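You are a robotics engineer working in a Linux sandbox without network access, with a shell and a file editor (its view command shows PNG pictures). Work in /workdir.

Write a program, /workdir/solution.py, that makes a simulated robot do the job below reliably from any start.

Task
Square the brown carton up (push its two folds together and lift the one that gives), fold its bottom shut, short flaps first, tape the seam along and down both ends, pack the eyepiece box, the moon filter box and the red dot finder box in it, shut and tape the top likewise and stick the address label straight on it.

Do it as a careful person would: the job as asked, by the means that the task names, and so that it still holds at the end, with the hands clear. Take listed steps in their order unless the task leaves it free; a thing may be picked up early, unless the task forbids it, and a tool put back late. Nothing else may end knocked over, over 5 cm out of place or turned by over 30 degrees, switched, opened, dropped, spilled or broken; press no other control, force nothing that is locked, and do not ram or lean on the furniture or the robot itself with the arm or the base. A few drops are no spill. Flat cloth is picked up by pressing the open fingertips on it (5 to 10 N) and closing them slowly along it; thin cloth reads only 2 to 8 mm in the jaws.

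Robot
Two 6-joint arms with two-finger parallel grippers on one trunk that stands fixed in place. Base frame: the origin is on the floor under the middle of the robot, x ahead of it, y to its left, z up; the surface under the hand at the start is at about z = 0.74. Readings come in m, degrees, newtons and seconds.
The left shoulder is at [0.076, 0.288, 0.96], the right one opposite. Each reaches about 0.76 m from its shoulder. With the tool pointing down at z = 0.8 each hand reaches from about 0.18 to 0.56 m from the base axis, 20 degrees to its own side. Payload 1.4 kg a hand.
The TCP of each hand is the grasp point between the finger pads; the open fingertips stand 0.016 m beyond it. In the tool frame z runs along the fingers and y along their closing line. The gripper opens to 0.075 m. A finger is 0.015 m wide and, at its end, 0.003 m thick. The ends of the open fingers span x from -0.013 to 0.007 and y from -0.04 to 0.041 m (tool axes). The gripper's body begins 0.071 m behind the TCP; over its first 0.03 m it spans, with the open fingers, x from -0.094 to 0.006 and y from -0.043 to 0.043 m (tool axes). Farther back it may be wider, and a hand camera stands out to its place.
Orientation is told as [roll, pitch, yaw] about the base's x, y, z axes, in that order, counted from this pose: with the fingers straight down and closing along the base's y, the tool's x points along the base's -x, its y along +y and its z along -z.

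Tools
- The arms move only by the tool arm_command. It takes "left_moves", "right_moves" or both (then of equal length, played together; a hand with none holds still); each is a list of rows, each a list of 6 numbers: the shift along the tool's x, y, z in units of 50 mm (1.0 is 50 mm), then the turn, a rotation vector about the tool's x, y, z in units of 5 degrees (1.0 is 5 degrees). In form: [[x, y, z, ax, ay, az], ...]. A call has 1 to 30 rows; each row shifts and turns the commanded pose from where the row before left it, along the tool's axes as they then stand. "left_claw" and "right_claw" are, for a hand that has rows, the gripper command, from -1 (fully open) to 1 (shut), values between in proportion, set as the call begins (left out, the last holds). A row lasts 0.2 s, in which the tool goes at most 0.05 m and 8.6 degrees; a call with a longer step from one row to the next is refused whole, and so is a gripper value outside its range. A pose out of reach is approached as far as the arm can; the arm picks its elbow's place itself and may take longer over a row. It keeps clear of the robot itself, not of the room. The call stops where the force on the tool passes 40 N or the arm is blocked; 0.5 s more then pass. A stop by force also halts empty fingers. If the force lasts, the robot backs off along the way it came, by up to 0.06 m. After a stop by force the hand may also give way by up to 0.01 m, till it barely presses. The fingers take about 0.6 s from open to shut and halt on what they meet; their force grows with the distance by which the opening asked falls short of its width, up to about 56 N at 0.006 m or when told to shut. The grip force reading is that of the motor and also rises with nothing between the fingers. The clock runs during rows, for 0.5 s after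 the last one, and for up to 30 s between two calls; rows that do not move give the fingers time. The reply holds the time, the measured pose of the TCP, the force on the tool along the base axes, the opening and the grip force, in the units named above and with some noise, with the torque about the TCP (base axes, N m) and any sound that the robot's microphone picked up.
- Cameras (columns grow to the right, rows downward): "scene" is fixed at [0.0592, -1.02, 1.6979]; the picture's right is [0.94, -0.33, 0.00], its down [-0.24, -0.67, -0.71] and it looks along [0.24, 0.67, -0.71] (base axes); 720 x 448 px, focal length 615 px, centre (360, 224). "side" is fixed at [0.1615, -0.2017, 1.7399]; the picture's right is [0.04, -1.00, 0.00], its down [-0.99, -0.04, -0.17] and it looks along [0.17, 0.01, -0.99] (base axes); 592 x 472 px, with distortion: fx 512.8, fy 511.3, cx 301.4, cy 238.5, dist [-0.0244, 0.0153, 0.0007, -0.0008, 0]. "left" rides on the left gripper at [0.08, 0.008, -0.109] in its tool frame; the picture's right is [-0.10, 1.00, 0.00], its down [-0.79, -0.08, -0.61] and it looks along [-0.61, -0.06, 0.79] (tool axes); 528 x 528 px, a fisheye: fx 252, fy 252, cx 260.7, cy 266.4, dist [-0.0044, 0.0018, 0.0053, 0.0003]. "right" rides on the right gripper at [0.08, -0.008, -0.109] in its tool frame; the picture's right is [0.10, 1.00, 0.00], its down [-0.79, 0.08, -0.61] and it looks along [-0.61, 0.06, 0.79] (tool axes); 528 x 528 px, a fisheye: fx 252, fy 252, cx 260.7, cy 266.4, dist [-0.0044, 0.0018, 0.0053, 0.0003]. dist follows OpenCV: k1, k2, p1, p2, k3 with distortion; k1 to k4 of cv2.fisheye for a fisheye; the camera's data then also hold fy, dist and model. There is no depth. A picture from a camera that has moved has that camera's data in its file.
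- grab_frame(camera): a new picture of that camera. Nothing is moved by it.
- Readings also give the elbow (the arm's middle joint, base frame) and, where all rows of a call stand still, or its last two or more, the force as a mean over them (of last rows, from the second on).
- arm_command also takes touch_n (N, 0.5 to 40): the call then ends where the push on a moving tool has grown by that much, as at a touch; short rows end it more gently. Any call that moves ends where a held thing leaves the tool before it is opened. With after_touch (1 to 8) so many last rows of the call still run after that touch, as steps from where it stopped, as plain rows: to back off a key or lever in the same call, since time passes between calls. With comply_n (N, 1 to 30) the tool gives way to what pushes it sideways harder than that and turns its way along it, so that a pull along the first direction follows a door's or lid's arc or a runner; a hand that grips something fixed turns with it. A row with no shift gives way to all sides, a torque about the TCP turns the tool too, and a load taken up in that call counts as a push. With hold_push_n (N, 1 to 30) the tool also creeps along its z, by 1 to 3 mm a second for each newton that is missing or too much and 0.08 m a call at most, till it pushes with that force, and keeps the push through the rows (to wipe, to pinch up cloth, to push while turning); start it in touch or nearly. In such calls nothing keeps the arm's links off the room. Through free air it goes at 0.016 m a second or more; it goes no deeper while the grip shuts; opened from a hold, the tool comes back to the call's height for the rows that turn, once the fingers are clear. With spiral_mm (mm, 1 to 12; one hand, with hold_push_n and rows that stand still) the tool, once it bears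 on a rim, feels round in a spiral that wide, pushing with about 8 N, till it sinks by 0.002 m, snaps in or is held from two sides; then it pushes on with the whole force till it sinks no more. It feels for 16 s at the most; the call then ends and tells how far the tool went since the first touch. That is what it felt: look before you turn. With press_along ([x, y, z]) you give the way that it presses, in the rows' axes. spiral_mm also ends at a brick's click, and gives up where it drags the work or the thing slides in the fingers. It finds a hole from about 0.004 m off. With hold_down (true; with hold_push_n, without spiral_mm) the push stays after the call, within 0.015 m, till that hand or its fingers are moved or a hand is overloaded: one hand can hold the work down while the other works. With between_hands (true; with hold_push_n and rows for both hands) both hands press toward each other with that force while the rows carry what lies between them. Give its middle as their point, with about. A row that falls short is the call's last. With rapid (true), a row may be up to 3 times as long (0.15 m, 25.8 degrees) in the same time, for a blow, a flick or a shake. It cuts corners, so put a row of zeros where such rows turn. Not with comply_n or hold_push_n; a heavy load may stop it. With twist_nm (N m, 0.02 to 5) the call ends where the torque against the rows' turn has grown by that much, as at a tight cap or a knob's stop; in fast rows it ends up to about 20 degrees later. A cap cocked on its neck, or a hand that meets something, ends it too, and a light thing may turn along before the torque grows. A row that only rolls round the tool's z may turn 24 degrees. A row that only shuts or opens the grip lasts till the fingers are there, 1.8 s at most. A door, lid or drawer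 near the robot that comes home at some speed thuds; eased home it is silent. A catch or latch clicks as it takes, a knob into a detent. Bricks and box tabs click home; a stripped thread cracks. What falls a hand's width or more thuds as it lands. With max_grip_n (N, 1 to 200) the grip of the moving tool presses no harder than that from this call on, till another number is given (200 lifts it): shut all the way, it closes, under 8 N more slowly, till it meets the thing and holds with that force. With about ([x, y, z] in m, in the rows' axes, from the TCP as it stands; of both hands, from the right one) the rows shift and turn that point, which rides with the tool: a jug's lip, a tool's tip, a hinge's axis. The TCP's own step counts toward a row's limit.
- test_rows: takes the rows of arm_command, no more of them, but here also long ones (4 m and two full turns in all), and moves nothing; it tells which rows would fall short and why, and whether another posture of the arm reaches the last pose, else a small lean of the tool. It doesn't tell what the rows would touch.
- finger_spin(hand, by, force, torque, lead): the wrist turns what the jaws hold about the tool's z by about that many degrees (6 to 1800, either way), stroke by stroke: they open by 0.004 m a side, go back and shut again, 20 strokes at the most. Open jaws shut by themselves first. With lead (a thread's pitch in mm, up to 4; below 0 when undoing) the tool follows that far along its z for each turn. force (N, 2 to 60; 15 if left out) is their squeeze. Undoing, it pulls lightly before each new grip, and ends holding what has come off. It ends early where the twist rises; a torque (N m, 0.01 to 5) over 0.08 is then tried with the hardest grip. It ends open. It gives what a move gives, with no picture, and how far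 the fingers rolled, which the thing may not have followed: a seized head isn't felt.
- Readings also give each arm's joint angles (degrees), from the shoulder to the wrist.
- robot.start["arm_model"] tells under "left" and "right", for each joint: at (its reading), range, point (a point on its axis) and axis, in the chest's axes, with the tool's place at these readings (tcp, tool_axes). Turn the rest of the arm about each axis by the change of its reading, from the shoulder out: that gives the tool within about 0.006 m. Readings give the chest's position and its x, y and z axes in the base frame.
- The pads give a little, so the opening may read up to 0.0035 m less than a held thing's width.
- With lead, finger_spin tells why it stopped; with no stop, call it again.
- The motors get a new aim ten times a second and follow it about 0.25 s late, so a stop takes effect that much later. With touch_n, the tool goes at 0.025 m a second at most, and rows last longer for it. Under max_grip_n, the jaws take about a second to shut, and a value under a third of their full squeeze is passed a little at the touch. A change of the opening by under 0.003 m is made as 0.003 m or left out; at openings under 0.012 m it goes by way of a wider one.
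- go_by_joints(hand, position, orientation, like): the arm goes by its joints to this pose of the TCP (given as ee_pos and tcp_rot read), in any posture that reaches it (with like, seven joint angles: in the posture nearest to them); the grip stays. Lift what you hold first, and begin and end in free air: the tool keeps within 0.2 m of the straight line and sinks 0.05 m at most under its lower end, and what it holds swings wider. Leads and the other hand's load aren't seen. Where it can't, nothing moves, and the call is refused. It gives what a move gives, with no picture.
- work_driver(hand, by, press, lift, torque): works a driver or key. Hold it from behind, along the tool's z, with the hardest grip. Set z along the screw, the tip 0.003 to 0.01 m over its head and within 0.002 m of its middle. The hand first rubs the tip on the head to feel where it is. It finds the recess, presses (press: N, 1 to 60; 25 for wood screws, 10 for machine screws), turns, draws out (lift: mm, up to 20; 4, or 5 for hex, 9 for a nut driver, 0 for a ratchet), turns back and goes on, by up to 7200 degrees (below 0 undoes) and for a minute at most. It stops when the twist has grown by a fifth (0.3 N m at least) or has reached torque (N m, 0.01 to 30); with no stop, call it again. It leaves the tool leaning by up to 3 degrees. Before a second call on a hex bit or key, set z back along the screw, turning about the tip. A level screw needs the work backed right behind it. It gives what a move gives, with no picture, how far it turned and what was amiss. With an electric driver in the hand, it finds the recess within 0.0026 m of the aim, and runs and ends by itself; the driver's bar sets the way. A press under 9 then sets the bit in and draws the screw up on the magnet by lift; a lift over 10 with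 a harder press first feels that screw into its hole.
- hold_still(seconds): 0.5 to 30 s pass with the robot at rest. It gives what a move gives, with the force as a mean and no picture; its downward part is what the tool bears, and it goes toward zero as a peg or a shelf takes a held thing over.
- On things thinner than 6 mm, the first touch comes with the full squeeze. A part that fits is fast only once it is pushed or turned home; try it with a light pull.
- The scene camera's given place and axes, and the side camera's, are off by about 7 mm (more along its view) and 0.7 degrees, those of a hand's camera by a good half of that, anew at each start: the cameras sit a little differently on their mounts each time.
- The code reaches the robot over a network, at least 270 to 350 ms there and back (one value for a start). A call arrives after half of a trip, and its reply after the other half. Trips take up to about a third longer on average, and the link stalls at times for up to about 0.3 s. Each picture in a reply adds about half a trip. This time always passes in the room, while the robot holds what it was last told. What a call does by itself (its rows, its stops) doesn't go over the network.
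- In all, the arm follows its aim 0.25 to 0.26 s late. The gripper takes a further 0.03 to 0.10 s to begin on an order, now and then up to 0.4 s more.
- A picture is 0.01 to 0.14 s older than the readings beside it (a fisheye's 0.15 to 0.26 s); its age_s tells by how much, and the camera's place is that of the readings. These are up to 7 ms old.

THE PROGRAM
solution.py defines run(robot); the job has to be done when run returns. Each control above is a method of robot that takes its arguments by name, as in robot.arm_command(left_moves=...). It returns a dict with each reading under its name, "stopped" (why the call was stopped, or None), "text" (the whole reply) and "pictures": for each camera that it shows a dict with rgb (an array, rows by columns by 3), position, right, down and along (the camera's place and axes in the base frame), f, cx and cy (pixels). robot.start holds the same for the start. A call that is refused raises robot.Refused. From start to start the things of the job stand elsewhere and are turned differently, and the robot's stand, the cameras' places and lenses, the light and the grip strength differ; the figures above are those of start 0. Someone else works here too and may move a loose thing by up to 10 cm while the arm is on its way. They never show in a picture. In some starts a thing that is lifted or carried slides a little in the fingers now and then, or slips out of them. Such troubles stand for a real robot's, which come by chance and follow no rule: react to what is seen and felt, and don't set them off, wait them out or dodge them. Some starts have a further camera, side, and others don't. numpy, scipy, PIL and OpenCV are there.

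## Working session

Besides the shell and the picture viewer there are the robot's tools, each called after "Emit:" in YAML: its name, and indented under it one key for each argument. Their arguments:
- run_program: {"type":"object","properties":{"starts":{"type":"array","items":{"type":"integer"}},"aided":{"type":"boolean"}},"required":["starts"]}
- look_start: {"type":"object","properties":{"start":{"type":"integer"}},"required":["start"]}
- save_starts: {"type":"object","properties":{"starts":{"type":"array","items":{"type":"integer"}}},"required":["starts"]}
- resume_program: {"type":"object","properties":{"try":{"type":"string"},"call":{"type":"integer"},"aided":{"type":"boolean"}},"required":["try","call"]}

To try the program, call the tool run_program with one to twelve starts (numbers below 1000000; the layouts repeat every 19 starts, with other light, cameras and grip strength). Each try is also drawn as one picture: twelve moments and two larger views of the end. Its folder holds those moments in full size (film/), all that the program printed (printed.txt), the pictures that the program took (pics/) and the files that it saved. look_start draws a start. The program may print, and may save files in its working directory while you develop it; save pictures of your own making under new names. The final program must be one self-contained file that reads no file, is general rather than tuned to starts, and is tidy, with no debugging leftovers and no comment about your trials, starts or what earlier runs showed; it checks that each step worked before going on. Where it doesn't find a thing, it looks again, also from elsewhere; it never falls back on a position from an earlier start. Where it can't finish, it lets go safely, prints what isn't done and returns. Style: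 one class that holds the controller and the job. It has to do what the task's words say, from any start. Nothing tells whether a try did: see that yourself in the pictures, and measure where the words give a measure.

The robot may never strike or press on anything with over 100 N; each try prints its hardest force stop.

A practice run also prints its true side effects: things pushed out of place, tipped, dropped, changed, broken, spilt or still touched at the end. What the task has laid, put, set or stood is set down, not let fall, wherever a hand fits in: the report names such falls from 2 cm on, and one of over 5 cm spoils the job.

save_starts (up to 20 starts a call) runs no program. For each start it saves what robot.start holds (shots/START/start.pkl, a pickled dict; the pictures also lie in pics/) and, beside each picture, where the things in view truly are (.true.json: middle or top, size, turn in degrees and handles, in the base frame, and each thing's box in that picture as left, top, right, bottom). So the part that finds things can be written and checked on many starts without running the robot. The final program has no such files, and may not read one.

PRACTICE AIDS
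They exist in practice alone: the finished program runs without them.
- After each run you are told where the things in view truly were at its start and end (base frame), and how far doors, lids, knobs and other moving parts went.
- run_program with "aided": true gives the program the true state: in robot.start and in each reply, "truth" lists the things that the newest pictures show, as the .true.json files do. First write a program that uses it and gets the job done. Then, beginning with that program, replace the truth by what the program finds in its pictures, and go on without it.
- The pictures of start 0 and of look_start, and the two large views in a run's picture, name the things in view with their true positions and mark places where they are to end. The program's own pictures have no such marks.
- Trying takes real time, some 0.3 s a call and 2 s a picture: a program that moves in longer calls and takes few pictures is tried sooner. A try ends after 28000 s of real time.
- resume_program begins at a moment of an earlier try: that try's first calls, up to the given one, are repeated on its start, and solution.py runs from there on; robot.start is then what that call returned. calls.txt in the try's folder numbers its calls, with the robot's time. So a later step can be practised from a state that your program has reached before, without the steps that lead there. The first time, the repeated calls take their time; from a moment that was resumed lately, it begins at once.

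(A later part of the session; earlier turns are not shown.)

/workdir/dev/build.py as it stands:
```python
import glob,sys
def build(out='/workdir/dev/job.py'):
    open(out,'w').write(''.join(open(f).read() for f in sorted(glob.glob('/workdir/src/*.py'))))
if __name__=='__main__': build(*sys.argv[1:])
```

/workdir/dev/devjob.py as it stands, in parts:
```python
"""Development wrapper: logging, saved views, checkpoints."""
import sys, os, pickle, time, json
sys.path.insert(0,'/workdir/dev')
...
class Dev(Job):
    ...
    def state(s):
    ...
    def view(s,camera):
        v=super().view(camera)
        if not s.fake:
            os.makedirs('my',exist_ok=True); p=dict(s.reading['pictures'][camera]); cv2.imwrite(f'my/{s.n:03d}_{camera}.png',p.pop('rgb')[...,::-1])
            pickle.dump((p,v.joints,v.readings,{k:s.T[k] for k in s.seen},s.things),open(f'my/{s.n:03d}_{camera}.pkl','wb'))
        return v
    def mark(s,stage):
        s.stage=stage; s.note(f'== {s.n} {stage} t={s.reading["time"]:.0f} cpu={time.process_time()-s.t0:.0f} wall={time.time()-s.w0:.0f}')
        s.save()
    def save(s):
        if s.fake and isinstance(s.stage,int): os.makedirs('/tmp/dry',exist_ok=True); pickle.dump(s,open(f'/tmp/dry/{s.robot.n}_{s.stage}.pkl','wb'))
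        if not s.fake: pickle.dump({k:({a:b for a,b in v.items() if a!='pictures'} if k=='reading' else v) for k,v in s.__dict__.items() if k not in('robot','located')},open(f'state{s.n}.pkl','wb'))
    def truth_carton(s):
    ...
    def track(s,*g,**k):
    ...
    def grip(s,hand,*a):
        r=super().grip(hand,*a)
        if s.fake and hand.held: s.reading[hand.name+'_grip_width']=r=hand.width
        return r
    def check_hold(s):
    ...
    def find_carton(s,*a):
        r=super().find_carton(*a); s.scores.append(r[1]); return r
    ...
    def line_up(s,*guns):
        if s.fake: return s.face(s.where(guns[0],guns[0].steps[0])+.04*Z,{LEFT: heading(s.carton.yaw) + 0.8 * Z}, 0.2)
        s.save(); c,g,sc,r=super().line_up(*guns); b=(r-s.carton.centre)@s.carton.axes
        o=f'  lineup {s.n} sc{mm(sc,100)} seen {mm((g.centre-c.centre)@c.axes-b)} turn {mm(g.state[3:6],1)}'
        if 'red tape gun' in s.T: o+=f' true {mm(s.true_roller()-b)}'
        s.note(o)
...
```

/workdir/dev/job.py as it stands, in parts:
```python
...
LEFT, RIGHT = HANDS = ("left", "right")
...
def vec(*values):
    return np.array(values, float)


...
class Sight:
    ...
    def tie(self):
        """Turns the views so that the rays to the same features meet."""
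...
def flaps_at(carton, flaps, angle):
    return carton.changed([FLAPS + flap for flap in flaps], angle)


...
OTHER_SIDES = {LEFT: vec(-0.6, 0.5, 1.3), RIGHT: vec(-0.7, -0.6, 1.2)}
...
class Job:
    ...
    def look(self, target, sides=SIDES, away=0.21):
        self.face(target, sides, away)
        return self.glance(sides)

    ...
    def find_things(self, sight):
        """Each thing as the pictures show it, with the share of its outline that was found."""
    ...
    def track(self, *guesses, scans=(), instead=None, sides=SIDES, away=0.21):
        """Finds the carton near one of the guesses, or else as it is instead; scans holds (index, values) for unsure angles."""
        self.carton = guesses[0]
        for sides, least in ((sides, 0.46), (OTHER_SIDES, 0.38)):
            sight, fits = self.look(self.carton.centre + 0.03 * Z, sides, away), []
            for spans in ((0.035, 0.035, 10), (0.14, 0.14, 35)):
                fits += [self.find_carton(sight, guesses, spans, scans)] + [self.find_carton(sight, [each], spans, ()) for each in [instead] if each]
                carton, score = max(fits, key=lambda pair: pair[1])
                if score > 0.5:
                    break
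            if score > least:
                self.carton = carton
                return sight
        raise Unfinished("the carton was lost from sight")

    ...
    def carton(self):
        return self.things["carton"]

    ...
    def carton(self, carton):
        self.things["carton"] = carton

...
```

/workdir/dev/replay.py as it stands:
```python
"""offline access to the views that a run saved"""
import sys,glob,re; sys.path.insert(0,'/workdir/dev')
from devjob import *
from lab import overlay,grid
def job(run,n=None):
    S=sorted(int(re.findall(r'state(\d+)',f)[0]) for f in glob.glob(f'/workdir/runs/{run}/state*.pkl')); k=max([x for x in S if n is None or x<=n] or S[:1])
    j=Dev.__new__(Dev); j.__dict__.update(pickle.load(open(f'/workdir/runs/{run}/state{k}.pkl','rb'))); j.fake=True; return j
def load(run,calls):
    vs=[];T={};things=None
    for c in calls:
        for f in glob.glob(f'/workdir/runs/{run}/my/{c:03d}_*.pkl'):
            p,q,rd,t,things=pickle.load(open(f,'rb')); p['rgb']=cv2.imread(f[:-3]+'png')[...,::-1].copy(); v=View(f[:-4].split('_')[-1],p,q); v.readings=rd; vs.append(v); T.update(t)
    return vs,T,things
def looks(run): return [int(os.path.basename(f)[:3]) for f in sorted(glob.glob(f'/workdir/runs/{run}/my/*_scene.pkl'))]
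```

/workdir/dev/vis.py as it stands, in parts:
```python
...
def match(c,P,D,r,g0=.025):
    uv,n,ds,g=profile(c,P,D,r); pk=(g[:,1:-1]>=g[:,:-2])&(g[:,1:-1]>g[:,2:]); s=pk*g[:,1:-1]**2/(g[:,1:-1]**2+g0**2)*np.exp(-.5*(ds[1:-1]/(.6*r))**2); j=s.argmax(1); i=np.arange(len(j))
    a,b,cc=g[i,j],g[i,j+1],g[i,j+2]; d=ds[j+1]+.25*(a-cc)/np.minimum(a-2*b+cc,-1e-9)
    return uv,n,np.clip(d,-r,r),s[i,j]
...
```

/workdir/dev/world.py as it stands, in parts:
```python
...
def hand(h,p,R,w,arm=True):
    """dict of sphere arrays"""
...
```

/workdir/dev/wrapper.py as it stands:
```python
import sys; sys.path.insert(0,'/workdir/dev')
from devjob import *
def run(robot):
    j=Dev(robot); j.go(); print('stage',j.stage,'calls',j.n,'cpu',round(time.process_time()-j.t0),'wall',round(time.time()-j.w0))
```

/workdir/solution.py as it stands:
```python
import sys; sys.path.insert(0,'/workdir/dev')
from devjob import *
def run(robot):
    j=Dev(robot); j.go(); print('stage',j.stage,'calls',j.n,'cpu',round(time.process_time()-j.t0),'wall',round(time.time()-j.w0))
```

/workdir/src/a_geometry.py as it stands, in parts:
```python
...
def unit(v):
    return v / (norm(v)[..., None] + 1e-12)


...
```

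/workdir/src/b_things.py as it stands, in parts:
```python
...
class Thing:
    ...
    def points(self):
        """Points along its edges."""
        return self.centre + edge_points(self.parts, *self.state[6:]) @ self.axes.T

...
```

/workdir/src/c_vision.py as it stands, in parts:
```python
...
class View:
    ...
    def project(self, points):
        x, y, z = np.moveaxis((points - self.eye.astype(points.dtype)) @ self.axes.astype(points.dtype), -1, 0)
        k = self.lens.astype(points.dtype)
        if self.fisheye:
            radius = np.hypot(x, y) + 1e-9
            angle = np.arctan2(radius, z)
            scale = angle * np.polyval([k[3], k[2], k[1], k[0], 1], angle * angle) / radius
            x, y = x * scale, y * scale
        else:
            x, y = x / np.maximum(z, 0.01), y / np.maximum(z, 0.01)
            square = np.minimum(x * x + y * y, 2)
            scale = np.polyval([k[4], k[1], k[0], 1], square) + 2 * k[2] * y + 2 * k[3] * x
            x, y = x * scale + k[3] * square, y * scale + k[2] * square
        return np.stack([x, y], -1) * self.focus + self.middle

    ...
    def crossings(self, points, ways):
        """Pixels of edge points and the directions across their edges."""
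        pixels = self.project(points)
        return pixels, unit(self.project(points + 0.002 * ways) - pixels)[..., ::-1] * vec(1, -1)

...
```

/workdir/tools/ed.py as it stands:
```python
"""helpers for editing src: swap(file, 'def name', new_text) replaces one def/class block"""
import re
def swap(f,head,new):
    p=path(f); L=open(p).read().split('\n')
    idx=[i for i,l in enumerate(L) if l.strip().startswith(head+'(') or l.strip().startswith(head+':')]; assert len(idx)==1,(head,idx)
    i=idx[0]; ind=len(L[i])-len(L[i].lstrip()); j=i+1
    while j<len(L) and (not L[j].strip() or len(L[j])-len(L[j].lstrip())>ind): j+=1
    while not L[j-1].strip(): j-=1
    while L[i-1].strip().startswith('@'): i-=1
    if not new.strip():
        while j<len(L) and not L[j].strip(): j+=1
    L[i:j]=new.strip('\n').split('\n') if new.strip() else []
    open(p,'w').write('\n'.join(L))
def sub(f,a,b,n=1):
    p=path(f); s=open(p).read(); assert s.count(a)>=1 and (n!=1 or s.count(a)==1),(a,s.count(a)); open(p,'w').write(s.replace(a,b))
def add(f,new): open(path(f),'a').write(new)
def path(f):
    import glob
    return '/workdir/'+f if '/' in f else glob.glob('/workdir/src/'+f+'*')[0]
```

```bash
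cd /workdir; python - <<'E'
import re,glob,numpy as np
for f in sorted(glob.glob('runs/07[1-5]*/trace.txt')):
    prev=None; out=[]
    for l in open(f):
        m=re.match(r'\[(\d+)\].* held (-?\d+),(-?\d+),(-?\d+)',l)
        if m:
            n=int(m[1]); v=np.array([int(m[i]) for i in (2,3,4)])
            if prev is not None and n-prev[0]<4 and np.abs(v-prev[1]).max()>6: out.append(f'{n}:{l.split()[2]}:{v-prev[1]}')
            prev=n,v
    if out: print(f.split('/')[1],' '.join(out)[:400])
E
grep -h "stayed\|  find" runs/075*/trace.txt | awk '{print}' | grep -c . ; grep -h "stayed False" runs/07*/trace.txt | head
```

```text
071_start17 156:travel:[ 1 -8 -1] 174:travel:[-6 -7  4] 226:travel:[-6 -8  3] 231:roll:[-1 -7 -3] 281:travel:[-7 -8  3] 338:travel:[-7 -8  1] 343:roll:[-1 -7 -4] 393:travel:[-8 -8  3] 398:roll:[-1 -7 -4]
071_start5 161:set_do:[  0   0 -10] 175:travel:[  7   4 -11] 201:travel:[  3 -13   7] 252:travel:[  9   5 -11] 279:travel:[  3 -13   7] 589:travel:[  7   5 -11] 615:travel:[  0 -14   7]
071_start7 190:roll:[-1 -7 -2] 249:roll:[-3 -8 -5] 252:roll:[2 8 3] 310:roll:[-2 -7 -2]
071_start8 192:travel:[-2 16  0] 213:travel:[ 14   8 -16] 239:travel:[ -1 -28   5] 266:travel:[ 14   8 -16] 280:travel:[ -9 -13  12] 306:travel:[ 15   9 -15] 321:travel:[ -9 -14  11] 347:travel:[ 12  10 -18] 359:travel:[ -6 -15  13] 399:travel:[ 11  12 -19] 413:travel:[ -3 -18  15]
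072_start0 188:roll:[-2 -7 -1] 290:travel:[ 8 -5  2] 318:travel:[10 -9  3] 363:travel:[  8 -10   0]
072_start17 155:travel:[ 1 -8 -1] 175:travel:[-4 -7  1] 186:roll:[-1 -7 -3] 242:travel:[-4 -8  1] 253:roll:[ 0 -7 -4] 280:travel:[-2  7  0] 555:travel:[-5 -9  0] 593:travel:[-2  9 -3] 618:travel:[1 7 0]
072_start2 470:travel:[ 7 -5 -7] 478:stow:[ 7  0 -2] 497:travel:[  9 -10   1] 522:travel:[ 7 -5 -4]
074_start0 275:travel:[ 8 -7  3] 304:travel:[ 9 -9  3] 332:travel:[ 9 -8 -1]
074_start1 262:travel:[  8  -3 -10] 283:travel:[-5  0  7] 387:travel:[10 -4 -9] 426:travel:[-4 -3  8] 432:set_do:[ 0  1 -7] 459:travel:[  8  -2 -10] 472:roll:[-2 -7 -4] 499:travel:[-3 -4  7] 586:lower_:[-7 16 11] 587:set_do:[ 14 -20 -19]
074_start12 191:roll:[-1 -7 -3]
074_start2 282:travel:[  5 -11   3] 309:travel:[ 7 -4  0] 336:travel:[ 5 -9 -5] 499:travel:[-9 -3  1]
074_start7 211:roll:[ 0 -7 -2] 369:lay_ta:[-2  5 -7]
074_start8 163:travel:[-3 15  0] 184:travel:[ 15   7 -16] 222:travel:[ -4 -23   6] 279:travel:[ 4 -8  2] 305:travel:[14 -2  6] 447:travel:[ 13   8 -15] 485:travel:[ -9 -25   5] 515:travel:[ 15   8 -17] 554:travel:[ -7 -24   4] 579:travel:[  1 -16  -1]
075_start117 289:travel:[-8 -2 -1] 315:travel:[-9 -3 -1] 340:travel:[-9 -2  2]
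075_start118 274:travel:[-25  -6  87] 295:travel:[ -6  71 -19] 541:travel:[12 -1  5] 566:travel:[12 -1  2] 593:travel:[10  1  0]
075_start119 157:travel:[-4  8  1] 178:travel:[  7   4 -11] 215:travel:[  0 -11   5] 444:travel:[  8   7 -10] 454:roll:[-3 -7 -2] 480:travel:[ -2 -11   4]
075_start121 205:travel:[ 3 -5 -7]
075_start123 167:travel:[ 4 -7 -1] 199:roll:[ 1 -8 -4] 226:travel:[-7  7  3] 463:travel:[-2 -7  1] 475:roll:[ 1 -7 -2] 502:travel:[-7  7  5] 525:travel:[-4  9  0]
075_start124 203:travel:[  0 -17  -3] 221:travel:[-15 -13   7] 244:roll:[ 7 -2 -2] 245:roll:[ 7 -2 -1] 261:travel:[-11  19  -3] 371:travel:[ 7 -3  2] 518:travel:[-13 -10   7] 531:roll:[-2 -7 -3] 543:roll:[ 7 -4 -1] 561:travel:[-4 23 -6] 586:travel:[ 0 16  1]
114
  stayed False 231 gun sc30 at 458,-476,769 y89 err 14,2,0 y16.1
  stayed False 414 moon sc36 at 410,188,762 y-64 err -6,8,0 y-6.3
  stayed False 342 moon sc27 at 349,61,762 y47 err -3,-4,0 y-5.3
  stayed False 359 eyep sc43 at 392,139,771 y26 err -1,-1,0 y-1.3
  stayed False 346 moon sc36 at 446,228,762 y77 err 21,50,0 y-4.0
  stayed False 679 gun sc52 at 490,-477,769 y66 err -15,2,0 y-17.3
```

```bash
cd /workdir; python - <<'E'
import sys; sys.path.insert(0,'tools')
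from ed import *
sub('f','''        for sides, least in ((sides, 0.46), (OTHER_SIDES, 0.38)):
            sight, fits = self.look(self.carton.centre + 0.03 * Z, sides, away), []
            for spans in ((0.035, 0.035, 10), (0.14, 0.14, 35)):''','''        for sides, least, turned in ((sides, 0.46, 35), (OTHER_SIDES, 0.38, 90)):
            sight, fits = self.look(self.carton.centre + 0.03 * Z, sides, away), []
            for spans in ((0.035, 0.035, 10), (0.14, 0.14, turned)):''')
sub('c','''        return np.stack([x, y], -1) * self.focus + self.middle''','''        return np.stack([x, y], -1) * self.focus.astype(points.dtype) + self.middle.astype(points.dtype)''')
sub('c','''unit(self.project(points + 0.002 * ways) - pixels)[..., ::-1] * vec(1, -1)''','''unit(self.project(points + 0.002 * ways) - pixels)[..., ::-1] * np.float32((1, -1))''')
sub('dev/devjob.py','''        r=super().grip(hand,*a)
''','''        r=super().grip(hand,*a)
        if hand.held and not s.fake: s.view(hand.name)
''')
sub('dev/devjob.py','''        s.save(); c,g,sc,r=''','''        s.view(RIGHT); s.save(); c,g,sc,r=''')
sub('dev/devjob.py','''wall={time.time()-s.w0:.0f}')''','''wall={time.time()-s.w0:.0f} mem={resource.getrusage(0).ru_maxrss//1024}')''')
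sub('dev/devjob.py','import sys, os, pickle, time, json','import sys, os, pickle, time, json, resource')
E
python dev/build.py; cat > /tmp/q3.py <<'E'
import sys; sys.path.insert(0,'/workdir/dev')
from replay import *
mem=lambda:resource.getrusage(0).ru_maxrss//1024
j=job('075_start121',332); vs,T,th=load('075_start121',range(346,349)); print(len(vs),mem())
S=j.sight(vs); g=flaps_at(j.carton,range(4),90); print(g.state[:4],mem())
for sp in ((.035,.035,10),(.14,.14,35),(.14,.14,90)):
    t=time.process_time(); c,sc=Job.find_carton(j,S,[g],sp,()); print(sp,c.state[:4],sc,mem(),time.process_time()-t)
j=job('075_start121',16); vs,T,th=load('075_start121',range(1,17)); S=j.sight(vs); S.tie(); print('tie',mem()); f=j.find_things(S); print(mem())
E
python /tmp/q3.py; cat tools/dry.sh; tools/dry.sh 7 4 5
```

```text
3 139
[  0.454  -0.181   0.866 125.515] 149
(0.035, 0.035, 10) [  0.418  -0.182   0.866 117.191] 0.17529818090692506 154 0.34204804999999994
(0.14, 0.14, 35) [ 0.512 -0.097  0.866 89.272] 0.3804304474946168 168 1.9593804589999997
(0.14, 0.14, 90) [  0.544  -0.125   0.866 180.606] 0.6130786995253218 169 4.209629979
tie 341
468
#!/bin/sh
# dry.sh LAYOUTS_A LAYOUTS_B STEPS [width]
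cd /workdir; python dev/dryrun.py $1 $3 > /tmp/o1 2>&1 &
python dev/dryrun.py $2 $3 > /tmp/o2 2>&1; wait
cat /tmp/o1 /tmp/o2 | grep -v "^==" | tr '\n' ' ' | sed -E 's/LAYOUT/\n/g; s/  */ /g; s#/t[0-9]+a-?[0-9]+c-?[0-9]+##g; s/ [0-9]+ ([a-z_]{3,6}) ([lr][0-9i])/ \1 \2/g' | cut -c1-${4:-300}

 7 push_f l5.3 r6.6 stand_ l5.6 r0.2 bend l0.5 r6.4 -> True 5 346 209 112 
 4 bend r4.0 l0.1 -> True 5 358 215 42 
```

```bash
cd /workdir; python - <<'E'
import sys; sys.path.insert(0,'tools')
from ed import *
sub('dev/devjob.py','''    def save(s):
''','''    def save(s):
        import ctypes; ctypes.CDLL('libc.so.6').malloc_trim(0)
''')
E
python -c "import ctypes; print(ctypes.CDLL('libc.so.6').malloc_trim(0))"; cp -r src /tmp/src_076; cp dev/wrapper.py solution.py
```

```text
1
```

Emit:
run_program:
  starts: [125,127,128,129,130,132]
  aided: true

```text
start 125: the program ran to its end; ended at 309 s after 90 calls; force stops 0; side effects: none; picture: runs/076_start125/film.png
truly, at the start (base frame, m): eyepiece box middle [0.49, 0.174, 0.771], turned 156.0 degrees; brown carton inside top [0.487, -0.081, 0.818], turned -95.0 degrees; moon filter box middle [0.426, 0.203, 0.761], turned 156.0 degrees; red dot finder box middle [0.362, 0.232, 0.769], turned 156.0 degrees; address label middle [0.611, 0.18, 0.815], turned -111.0 degrees; goods board middle [0.426, 0.203, 0.744], turned 156.0 degrees; brown carton front bottom flap middle [0.443, -0.077, 0.742], turned to 0.0 degrees (shut 90.0, open 0.0); brown carton left bottom flap middle [0.449, -0.047, 0.748], turned to 0.0 degrees (shut 90.0, open 0.0); brown carton back bottom flap middle [0.431, -0.227, 0.751], turned to 0.0 degrees (shut 90.0, open 0.0); brown carton right bottom flap middle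 [0.432, -0.257, 0.744], turned to -0.0 degrees (shut 90.0, open 0.0); brown carton left wall middle [0.534, -0.054, 0.748], turned to 2.0 degrees (shut 90.0, open 0.0); brown carton back wall middle [0.519, -0.234, 0.751], turned to 178.0 degrees (shut 90.0, open 0.0); brown carton right wall middle [0.517, -0.264, 0.744], turned to 2.0 degrees (shut 90.0, open 0.0); label feeder middle [0.635, 0.171, 0.777], turned -111.0 degrees
truly, at the end (base frame, m): brown carton middle [0.422, -0.162, 0.742], turned -90.0 degrees; eyepiece box middle [0.49, 0.174, 0.771], turned 156.0 degrees; brown carton inside top [0.377, -0.162, 0.818], turned -90.0 degrees; moon filter box middle [0.426, 0.203, 0.761], turned 156.0 degrees; red dot finder box middle [0.362, 0.232, 0.769], turned 156.0 degrees; address label middle [0.611, 0.18, 0.815], turned -111.0 degrees; brown carton back bottom flap middle [0.333, -0.167, 0.895], turned to 0.0 degrees (shut 90.0, open 0.0); brown carton right bottom flap middle [0.337, -0.271, 0.818], turned to 0.1 degrees (shut 90.0, open 0.0); brown carton back wall middle [0.422, -0.167, 0.895], turned to 92.1 degrees (shut 90.0, open 0.0); brown carton left bottom flap middle [0.337, -0.058, 0.819], turned to 0.0 degrees (shut 90.0, open 0.0); brown carton front bottom flap middle [0.333, -0.162, 0.742], turned to 0.4 degrees (shut 90.0, open 0.0); brown carton right wall middle [0.422, -0.271, 0.819], turned to 87.9 degrees (shut 90.0, open 0.0); brown carton left wall middle [0.422, -0.058, 0.819], turned to 87.9 degrees (shut 90.0, open 0.0); brown carton back top flap middle [0.511, -0.167, 0.895], turned to 0.0 degrees (shut 90.0, open 0.0); brown carton right top flap middle [0.507, -0.272, 0.818], turned to -0.0 degrees (shut 90.0, open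 0.0); brown carton left top flap middle [0.507, -0.058, 0.819], turned to 0.2 degrees (shut 90.0, open 0.0)
truly, parts that move: brown carton front bottom flap turns from 90 (shut) to 0 (open) degrees: 0 at the start, 0 to 0.4 on the way, 0.4 at the end; brown carton left bottom flap turns from 90 (shut) to 0 (open) degrees: 0 at the start, 0 to 0 on the way, 0 at the end; brown carton back bottom flap turns from 90 (shut) to 0 (open) degrees: 0 at the start, 0 to 0 on the way, 0 at the end; brown carton right bottom flap turns from 90 (shut) to 0 (open) degrees: -0 at the start, -0 to 0.1 on the way, 0.1 at the end; brown carton left wall turns from 90 (shut) to 0 (open) degrees: 2 at the start, 2 to 135 on the way, 87.9 at the end; brown carton back wall turns from 90 (shut) to 0 (open) degrees: 178 at the start, 45 to 178 on the way, 92.1 at the end; brown carton right wall turns from 90 (shut) to 0 (open) degrees: 2 at the start, 2 to 135 on the way, 87.9 at the end; brown carton right top flap turns from 90 (shut) to 0 (open) degrees: -0 at the start, -0 to -0 on the way, -0 at the end
Trying to stand it bottom up: the hands were stopped on their way.
   at 49
Trying to stand it bottom up: the hands were stopped on their way.
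   at 59
Trying to stand it bottom up: the hands were stopped on their way.
   at 69
Trying to stand it bottom up: the hands were stopped on their way.
   at 79
Trying to stand it bottom up: the hands were stopped on their way.
   at 89
UNFINISHED 2 stand it bottom up
stage 1 calls 90 cpu 170 wall 483

start 127: the program ran to its end; ended at 1376 s after 677 calls; force stops 0; side effects: none; picture: runs/076_start127/film.png
truly, at the start (base frame, m): brown carton middle [0.44, -0.17, 0.742], turned -90.0 degrees; eyepiece box middle [0.452, 0.251, 0.771], turned -148.0 degrees; brown carton inside top [0.395, -0.17, 0.818], turned -90.0 degrees; moon filter box middle [0.393, 0.213, 0.761], turned -148.0 degrees; red dot finder box middle [0.334, 0.175, 0.769], turned -148.0 degrees; address label middle [0.564, 0.11, 0.815], turned -90.0 degrees; brown carton left bottom flap middle [0.355, -0.14, 0.748], turned to 0.0 degrees (shut 90.0, open 0.0); brown carton front bottom flap middle [0.351, -0.17, 0.742], turned to 0.0 degrees (shut 90.0, open 0.0); brown carton left wall middle [0.44, -0.14, 0.748], turned to 2.0 degrees (shut 90.0, open 0.0); brown carton back bottom flap middle [0.351, -0.32, 0.751], turned to 0.0 degrees (shut 90.0, open 0.0); brown carton back wall middle [0.44, -0.32, 0.751], turned to 178.0 degrees (shut 90.0, open 0.0); brown carton left top flap middle [0.525, -0.14, 0.748], turned to 0.0 degrees (shut 90.0, open 0.0); brown carton front top flap middle [0.529, -0.17, 0.742], turned to 0.0 degrees (shut 90.0, open 0.0); brown carton right bottom flap middle [0.355, -0.35, 0.744], turned to -0.0 degrees (shut 90.0, open 0.0); brown carton right wall middle [0.44, -0.35, 0.744], turned to 2.0 degrees (shut 90.0, open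 0.0); goods board middle [0.393, 0.213, 0.744], turned -148.0 degrees
truly, at the end (base frame, m): brown carton middle [0.443, -0.047, 0.792], turned -57.0 degrees; eyepiece box middle [0.401, -0.081, 0.766], turned 121.0 degrees; brown carton inside top [0.378, -0.09, 0.748], turned -57.0 degrees; moon filter box middle [0.377, 0.207, 0.771], turned -161.0 degrees; red dot finder box middle [0.317, 0.174, 0.769], turned -152.0 degrees; address label middle [0.564, 0.11, 0.815], turned -90.0 degrees; goods board middle [0.392, 0.213, 0.744], turned -148.0 degrees; brown carton left top flap middle [0.321, -0.003, 0.877], turned to 0.2 degrees (shut 90.0, open 0.0); brown carton left wall middle [0.321, -0.003, 0.792], turned to 87.4 degrees (shut 90.0, open 0.0); label feeder middle [0.59, 0.11, 0.777], turned -90.0 degrees; brown carton front top flap middle [0.442, -0.048, 0.881], turned to 1.2 degrees (shut 90.0, open 0.0); brown carton left bottom flap middle [0.344, -0.034, 0.746], turned to 89.9 degrees (shut 90.0, open 0.0); brown carton right top flap middle [0.44, -0.182, 0.877], turned to -0.9 degrees (shut 90.0, open 0.0); brown carton back top flap middle [0.318, -0.138, 0.881], turned to -0.7 degrees (shut 90.0, open 0.0); brown carton front bottom flap middle [0.411, -0.068, 0.742], turned to 90.2 degrees (shut 90.0, open 0.0); red tape gun middle [0.453, -0.476, 0.769], turned 74.0 degrees
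truly, parts that move: brown carton left bottom flap turns from 90 (shut) to 0 (open) degrees: 0 at the start, -1.1 to 137.1 on the way, 89.9 at the end; brown carton front bottom flap turns from 90 (shut) to 0 (open) degrees: 0 at the start, -5.2 to 90.4 on the way, 90.2 at the end; brown carton left wall turns from 90 (shut) to 0 (open) degrees: 2 at the start, 2 to 135 on the way, 87.4 at the end; brown carton back bottom flap turns from 90 (shut) to 0 (open) degrees: 0 at the start, -6.5 to 90.5 on the way, 90.1 at the end; brown carton back wall turns from 90 (shut) to 0 (open) degrees: 178 at the start, 45 to 178 on the way, 92.6 at the end; brown carton left top flap turns from 90 (shut) to 0 (open) degrees: 0 at the start, 0 to 0.3 on the way, 0.2 at the end; brown carton front top flap turns from 90 (shut) to 0 (open) degrees: 0 at the start, -2.5 to 2.8 on the way, 1.2 at the end; brown carton right bottom flap turns from 90 (shut) to 0 (open) degrees: -0 at the start, -0 to 159.4 on the way, 93.5 at the end
Trying to fold the short bottom flaps: a flap sprang back.
   at 105
Trying to fold the short bottom flaps: a flap sprang back.
   at 139
Trying to fold the short bottom flaps: a flap sprang back.
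   at 158
Trying to fold the short bottom flaps: a flap sprang back.
   at 220
Trying to tape the bottom: the tape does not run all the way.
   at 408
Trying to pack the eyepiece box: the eyepiece box slipped out of the fingers.
   at 540
Trying to pack the moon filter box: the fingers missed the moon filter box.
   at 589
Trying to pack the moon filter box: the moon filter box was lost from sight.
   at 605
Trying to pack the moon filter box: the moon filter box is no longer where it was.
   at 626
Trying to pack the moon filter box: the fingers missed the moon filter box.
   at 655
Trying to pack the moon filter box: the moon filter box is no longer where it was.
   at 676
UNFINISHED 9 pack the moon filter box
stage 8 calls 677 cpu 354 wall 1680

start 128: the program ran to its end; ended at 323 s after 118 calls; force stops 0; side effects: none; picture: runs/076_start128/film.png
truly, at the start (base frame, m): brown carton middle [0.34, -0.12, 0.742], turned -90.0 degrees; eyepiece box middle [0.376, 0.163, 0.771], turned 178.0 degrees; brown carton inside top [0.295, -0.12, 0.818], turned -90.0 degrees; moon filter box middle [0.306, 0.165, 0.761], turned 178.0 degrees; red dot finder box middle [0.236, 0.167, 0.769], turned 178.0 degrees; address label middle [0.464, 0.16, 0.815], turned -90.0 degrees; brown carton left wall middle [0.34, -0.09, 0.748], turned to 2.0 degrees (shut 90.0, open 0.0); goods board middle [0.306, 0.165, 0.744], turned 178.0 degrees; brown carton left bottom flap middle [0.255, -0.09, 0.748], turned to 0.0 degrees (shut 90.0, open 0.0); brown carton front bottom flap middle [0.251, -0.12, 0.742], turned to 0.0 degrees (shut 90.0, open 0.0); brown carton left top flap middle [0.425, -0.09, 0.748], turned to 0.0 degrees (shut 90.0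, open 0.0); brown carton front top flap middle [0.429, -0.12, 0.742], turned to 0.0 degrees (shut 90.0, open 0.0); brown carton back wall middle [0.34, -0.27, 0.751], turned to 178.0 degrees (shut 90.0, open 0.0); brown carton back bottom flap middle [0.251, -0.27, 0.751], turned to 0.0 degrees (shut 90.0, open 0.0); label feeder middle [0.49, 0.16, 0.777], turned -90.0 degrees; brown carton right wall middle [0.34, -0.3, 0.744], turned to 2.0 degrees (shut 90.0, open 0.0)
truly, at the end (base frame, m): brown carton middle [0.341, -0.181, 0.742], turned -99.0 degrees; eyepiece box middle [0.376, 0.163, 0.771], turned 178.0 degrees; moon filter box middle [0.306, 0.165, 0.761], turned 178.0 degrees; red dot finder box middle [0.236, 0.167, 0.769], turned 178.0 degrees; address label middle [0.464, 0.16, 0.815], turned -90.0 degrees; brown carton back bottom flap middle [0.251, -0.185, 0.893], turned to 1.5 degrees (shut 90.0, open 0.0); brown carton back wall middle [0.338, -0.199, 0.894], turned to 97.2 degrees (shut 90.0, open 0.0); brown carton right bottom flap middle [0.239, -0.282, 0.818], turned to 0.0 degrees (shut 90.0, open 0.0); brown carton left bottom flap middle [0.273, -0.071, 0.818], turned to -0.0 degrees (shut 90.0, open 0.0); brown carton front bottom flap middle [0.254, -0.167, 0.742], turned to 1.0 degrees (shut 90.0, open 0.0); brown carton right wall middle [0.323, -0.295, 0.818], turned to 82.8 degrees (shut 90.0, open 0.0); brown carton left wall middle [0.357, -0.084, 0.818], turned to 82.8 degrees (shut 90.0, open 0.0); brown carton back top flap middle [0.426, -0.213, 0.894], turned to 0.0 degrees (shut 90.0, open 0.0); brown carton right top flap middle [0.407, -0.309, 0.818], turned to -0.0 degrees (shut 90.0, open 0.0); brown carton left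 top flap middle [0.441, -0.098, 0.818], turned to -0.0 degrees (shut 90.0, open 0.0); brown carton front top flap middle [0.429, -0.195, 0.742], turned to 0.2 degrees (shut 90.0, open 0.0)
truly, parts that move: brown carton left wall turns from 90 (shut) to 0 (open) degrees: 2 at the start, 2 to 135 on the way, 82.8 at the end; brown carton left bottom flap turns from 90 (shut) to 0 (open) degrees: 0 at the start, 0 to 0 on the way, -0 at the end; brown carton front bottom flap turns from 90 (shut) to 0 (open) degrees: 0 at the start, 0 to 1 on the way, 1 at the end; brown carton left top flap turns from 90 (shut) to 0 (open) degrees: 0 at the start, 0 to 0 on the way, -0 at the end; brown carton front top flap turns from 90 (shut) to 0 (open) degrees: 0 at the start, 0 to 0.2 on the way, 0.2 at the end; brown carton back wall turns from 90 (shut) to 0 (open) degrees: 178 at the start, 45 to 178 on the way, 97.2 at the end; brown carton back bottom flap turns from 90 (shut) to 0 (open) degrees: 0 at the start, 0 to 1.5 on the way, 1.5 at the end; brown carton right wall turns from 90 (shut) to 0 (open) degrees: 2 at the start, 2 to 135 on the way, 82.8 at the end
Trying to stand it bottom up: the carton did not stand up.
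   at 66
Trying to stand it bottom up: the hands were stopped on their way.
   at 74
Trying to stand it bottom up: the carton did not stand up.
   at 98
Trying to stand it bottom up: the hands were stopped on their way.
   at 107
Trying to stand it bottom up: the hands were stopped on their way.
   at 117
UNFINISHED 2 stand it bottom up
stage 1 calls 118 cpu 139 wall 442

start 129: the program ran to its end; ended at 691 s after 328 calls; force stops 0; side effects: none; picture: runs/076_start129/film.png
truly, at the start (base frame, m): brown carton middle [0.296, -0.172, 0.742], turned -90.0 degrees; eyepiece box middle [0.279, -0.009, 0.771], turned 77.0 degrees; brown carton inside top [0.251, -0.171, 0.818], turned -90.0 degrees; moon filter box middle [0.295, 0.059, 0.761], turned 77.0 degrees; red dot finder box middle [0.31, 0.127, 0.769], turned 77.0 degrees; address label middle [0.464, 0.139, 0.815], turned -77.0 degrees; brown carton left top flap middle [0.381, -0.142, 0.748], turned to 0.0 degrees (shut 90.0, open 0.0); brown carton front top flap middle [0.385, -0.172, 0.742], turned to 0.0 degrees (shut 90.0, open 0.0); brown carton left wall middle [0.296, -0.141, 0.748], turned to 2.0 degrees (shut 90.0, open 0.0); brown carton back top flap middle [0.384, -0.322, 0.751], turned to 0.0 degrees (shut 90.0, open 0.0); brown carton back wall middle [0.295, -0.321, 0.751], turned to 178.0 degrees (shut 90.0, open 0.0); brown carton left bottom flap middle [0.211, -0.141, 0.748], turned to 0.0 degrees (shut 90.0, open 0.0); brown carton front bottom flap middle [0.207, -0.171, 0.742], turned to 0.0 degrees (shut 90.0, open 0.0); goods board middle [0.295, 0.059, 0.744], turned 77.0 degrees; brown carton right top flap middle [0.38, -0.352, 0.744],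 turned to -0.0 degrees (shut 90.0, open 0.0); brown carton right wall middle [0.295, -0.352, 0.744], turned to 2.0 degrees (shut 90.0, open 0.0)
truly, at the end (base frame, m): brown carton middle [0.297, -0.166, 0.742], turned -100.0 degrees; eyepiece box middle [0.275, 0.031, 0.771], turned 88.0 degrees; brown carton inside top [0.253, -0.158, 0.818], turned -100.0 degrees; moon filter box middle [0.296, 0.083, 0.761], turned 81.0 degrees; red dot finder box middle [0.307, 0.152, 0.769], turned 81.0 degrees; address label middle [0.464, 0.139, 0.815], turned -77.0 degrees; brown carton left wall middle [0.302, -0.136, 0.748], turned to 2.0 degrees (shut 90.0, open 0.0); brown carton left bottom flap middle [0.219, -0.121, 0.749], turned to -0.9 degrees (shut 90.0, open 0.0); brown carton left top flap middle [0.386, -0.15, 0.748], turned to -0.3 degrees (shut 90.0, open 0.0); brown carton front bottom flap middle [0.21, -0.15, 0.742], turned to 0.8 degrees (shut 90.0, open 0.0); brown carton front top flap middle [0.385, -0.181, 0.742], turned to 0.2 degrees (shut 90.0, open 0.0); brown carton back wall middle [0.271, -0.313, 0.751], turned to 178.0 degrees (shut 90.0, open 0.0); goods board middle [0.296, 0.085, 0.744], turned 82.0 degrees; brown carton back top flap middle [0.359, -0.329, 0.751], turned to 0.3 degrees (shut 90.0, open 0.0); brown carton right wall middle [0.266, -0.343, 0.744], turned to 2.0 degrees (shut 90.0, open 0.0); brown carton back bottom flap middle [0.184, -0.298, 0.751], turned to 0.4 degrees (shut 90.0, open 0.0)
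truly, parts that move: brown carton left top flap turns from 90 (shut) to 0 (open) degrees: 0 at the start, -0.8 to 0 on the way, -0.3 at the end; brown carton front top flap turns from 90 (shut) to 0 (open) degrees: 0 at the start, 0 to 0.9 on the way, 0.2 at the end; brown carton left wall turns from 90 (shut) to 0 (open) degrees: 2 at the start, 2 to 15.4 on the way, 2 at the end; brown carton back top flap turns from 90 (shut) to 0 (open) degrees: 0 at the start, 0 to 0.3 on the way, 0.3 at the end; brown carton back wall turns from 90 (shut) to 0 (open) degrees: 178 at the start, 164.6 to 178 on the way, 178 at the end; brown carton left bottom flap turns from 90 (shut) to 0 (open) degrees: 0 at the start, -10.7 to 0 on the way, -0.9 at the end; brown carton front bottom flap turns from 90 (shut) to 0 (open) degrees: 0 at the start, 0 to 12.6 on the way, 0.8 at the end; brown carton right top flap turns from 90 (shut) to 0 (open) degrees: -0 at the start, -0 to 0.3 on the way, 0.1 at the end
Trying to square the carton up: the carton could not be squared.
   at 84
Trying to square the carton up: the carton could not be squared.
   at 157
Trying to square the carton up: the carton could not be squared.
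   at 230
Trying to square the carton up: the carton could not be squared.
   at 296
Trying to square the carton up: there is no place where the hands can get at the work.
   at 327
UNFINISHED 1 square the carton up
stage 0 calls 328 cpu 113 wall 735

start 130: the program ran to its end; ended at 1146 s after 588 calls; force stops 0; side effects: none; picture: runs/076_start130/film.png
truly, at the start (base frame, m): brown carton middle [0.425, -0.11, 0.742], turned -84.0 degrees; eyepiece box middle [0.425, 0.363, 0.771], turned -100.0 degrees; brown carton inside top [0.38, -0.114, 0.818], turned -84.0 degrees; moon filter box middle [0.413, 0.295, 0.761], turned -100.0 degrees; red dot finder box middle [0.4, 0.226, 0.769], turned -100.0 degrees; address label middle [0.566, 0.2, 0.815], turned -81.0 degrees; brown carton left bottom flap middle [0.337, -0.089, 0.748], turned to 0.0 degrees (shut 90.0, open 0.0); brown carton front bottom flap middle [0.336, -0.119, 0.742], turned to 0.0 degrees (shut 90.0, open 0.0); brown carton left wall middle [0.422, -0.08, 0.748], turned to 2.0 degrees (shut 90.0, open 0.0); goods board middle [0.413, 0.295, 0.744], turned -100.0 degrees; brown carton back bottom flap middle [0.353, -0.268, 0.751], turned to 0.0 degrees (shut 90.0, open 0.0); brown carton left top flap middle [0.506, -0.071, 0.748], turned to 0.0 degrees (shut 90.0, open 0.0); brown carton front top flap middle [0.513, -0.1, 0.742], turned to 0.0 degrees (shut 90.0, open 0.0); brown carton back wall middle [0.441, -0.259, 0.751], turned to 178.0 degrees (shut 90.0, open 0.0); brown carton back top flap middle [0.529, -0.249, 0.751], turned to 0.0 degrees (shut 90.0, open 0.0); label feeder middle [0.592, 0.204, 0.777], turned -81.0 degrees
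truly, at the end (base frame, m): brown carton middle [0.437, -0.013, 0.792], turned -57.0 degrees; eyepiece box middle [0.391, -0.04, 0.765], turned 122.0 degrees; brown carton inside top [0.373, -0.056, 0.748], turned -57.0 degrees; moon filter box middle [0.439, -0.079, 0.76], turned 123.0 degrees; red dot finder box middle [0.388, -0.05, 0.807], turned 123.0 degrees; address label middle [0.39, -0.038, 0.845], turned -148.0 degrees; goods board middle [0.413, 0.295, 0.744], turned -100.0 degrees; red tape gun middle [0.461, -0.427, 0.769], turned -8.0 degrees; brown carton left top flap middle [0.338, 0.0, 0.839], turned to 90.9 degrees (shut 90.0, open 0.0); brown carton left wall middle [0.316, 0.031, 0.792], turned to 87.4 degrees (shut 90.0, open 0.0); brown carton right top flap middle [0.411, -0.116, 0.839], turned to 90.0 degrees (shut 90.0, open 0.0); brown carton front top flap middle [0.405, -0.034, 0.843], turned to 90.3 degrees (shut 90.0, open 0.0); brown carton right wall middle [0.433, -0.148, 0.792], turned to 87.4 degrees (shut 90.0, open 0.0); label feeder middle [0.592, 0.204, 0.777], turned -81.0 degrees; brown carton back top flap middle [0.344, -0.082, 0.843], turned to 90.1 degrees (shut 90.0, open 0.0); brown carton back wall middle [0.312, -0.103, 0.792], turned to 92.6 degrees (shut 90.0, open 0.0)
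truly, parts that move: brown carton left bottom flap turns from 90 (shut) to 0 (open) degrees: 0 at the start, 0 to 150.2 on the way, 89.7 at the end; brown carton front bottom flap turns from 90 (shut) to 0 (open) degrees: 0 at the start, -4.7 to 90.3 on the way, 90 at the end; brown carton left wall turns from 90 (shut) to 0 (open) degrees: 2 at the start, 2 to 135 on the way, 87.4 at the end; brown carton back bottom flap turns from 90 (shut) to 0 (open) degrees: 0 at the start, -5.7 to 90.3 on the way, 90 at the end; brown carton left top flap turns from 90 (shut) to 0 (open) degrees: 0 at the start, 0 to 151 on the way, 90.9 at the end; brown carton front top flap turns from 90 (shut) to 0 (open) degrees: 0 at the start, -3.4 to 90.3 on the way, 90.3 at the end; brown carton back wall turns from 90 (shut) to 0 (open) degrees: 178 at the start, 45 to 178 on the way, 92.6 at the end; brown carton back top flap turns from 90 (shut) to 0 (open) degrees: 0 at the start, -0.6 to 90.3 on the way, 90.1 at the end
Trying to pack the moon filter box: the moon filter box is no longer where it was.
   at 323
  label sc0.91 skew -0.7 at 8,-23,53 true skew -1.0 z844,846
stage 18 calls 588 cpu 157 wall 1317

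start 132: the program ran to its end; ended at 1130 s after 618 calls; force stops 1, the hardest at 40 N; side effects: none; picture: runs/076_start132/film.png
truly, at the start (base frame, m): brown carton middle [0.328, -0.139, 0.742], turned -64.0 degrees; eyepiece box middle [0.271, 0.162, 0.771], turned 39.0 degrees; brown carton inside top [0.289, -0.159, 0.818], turned -64.0 degrees; moon filter box middle [0.326, 0.206, 0.761], turned 39.0 degrees; red dot finder box middle [0.381, 0.25, 0.769], turned 39.0 degrees; address label middle [0.493, 0.209, 0.815], turned -94.0 degrees; brown carton left wall middle [0.315, -0.112, 0.748], turned to 2.0 degrees (shut 90.0, open 0.0); brown carton left top flap middle [0.391, -0.075, 0.748], turned to 0.0 degrees (shut 90.0, open 0.0); brown carton left bottom flap middle [0.239, -0.15, 0.748], turned to 0.0 degrees (shut 90.0, open 0.0); brown carton front top flap middle [0.408, -0.1, 0.742], turned to 0.0 degrees (shut 90.0, open 0.0); brown carton front bottom flap middle [0.249, -0.179, 0.742], turned to 0.0 degrees (shut 90.0, open 0.0); goods board middle [0.326, 0.206, 0.744], turned 39.0 degrees; brown carton back wall middle [0.395, -0.274, 0.751], turned to 178.0 degrees (shut 90.0, open 0.0); brown carton back top flap middle [0.475, -0.234, 0.751], turned to 0.0 degrees (shut 90.0, open 0.0); brown carton back bottom flap middle [0.316, -0.313, 0.751], turned to 0.0 degrees (shut 90.0, open 0.0); brown carton right wall middle [0.409, -0.301, 0.744], turned to 2.0 degrees (shut 90.0, open 0.0)
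truly, at the end (base frame, m): brown carton middle [0.421, -0.051, 0.792], turned -59.0 degrees; eyepiece box middle [0.383, -0.069, 0.765], turned -61.0 degrees; brown carton inside top [0.355, -0.091, 0.748], turned -59.0 degrees; moon filter box middle [0.427, -0.114, 0.76], turned -58.0 degrees; red dot finder box middle [0.374, -0.081, 0.807], turned -58.0 degrees; address label middle [0.374, -0.072, 0.845], turned -151.0 degrees; goods board middle [0.326, 0.206, 0.744], turned 39.0 degrees; red tape gun middle [0.389, -0.48, 0.769], turned 1.0 degrees; label feeder middle [0.519, 0.207, 0.777], turned -93.0 degrees; brown carton right top flap middle [0.391, -0.15, 0.839], turned to 89.9 degrees (shut 90.0, open 0.0); brown carton right wall middle [0.411, -0.183, 0.792], turned to 89.6 degrees (shut 90.0, open 0.0); brown carton left top flap middle [0.32, -0.032, 0.839], turned to 90.6 degrees (shut 90.0, open 0.0); brown carton left wall middle [0.301, 0.0, 0.792], turned to 89.6 degrees (shut 90.0, open 0.0); brown carton back top flap middle [0.323, -0.112, 0.843], turned to 90.1 degrees (shut 90.0, open 0.0); brown carton back wall middle [0.29, -0.131, 0.792], turned to 90.4 degrees (shut 90.0, open 0.0); brown carton front top flap middle [0.389, -0.071, 0.843], turned to 90.2 degrees (shut 90.0, open 0.0)
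truly, parts that move: brown carton left wall turns from 90 (shut) to 0 (open) degrees: 2 at the start, 2 to 135 on the way, 89.6 at the end; brown carton left top flap turns from 90 (shut) to 0 (open) degrees: 0 at the start, -3.1 to 150.4 on the way, 90.6 at the end; brown carton left bottom flap turns from 90 (shut) to 0 (open) degrees: 0 at the start, -0.4 to 150.7 on the way, 89.7 at the end; brown carton front top flap turns from 90 (shut) to 0 (open) degrees: 0 at the start, -3.1 to 90.2 on the way, 90.2 at the end; brown carton front bottom flap turns from 90 (shut) to 0 (open) degrees: 0 at the start, -3.3 to 90.4 on the way, 90 at the end; brown carton back wall turns from 90 (shut) to 0 (open) degrees: 178 at the start, 45 to 178 on the way, 90.4 at the end; brown carton back top flap turns from 90 (shut) to 0 (open) degrees: 0 at the start, -0.8 to 90.4 on the way, 90.1 at the end; brown carton back bottom flap turns from 90 (shut) to 0 (open) degrees: 0 at the start, -6.2 to 90.3 on the way, 90 at the end
Trying to pack the moon filter box: the moon filter box does not show in the carton.
   at 351
  label sc0.81 skew -1.4 at 7,-26,53 true skew -2.0 z845,845
stage 18 calls 618 cpu 161 wall 1345
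```

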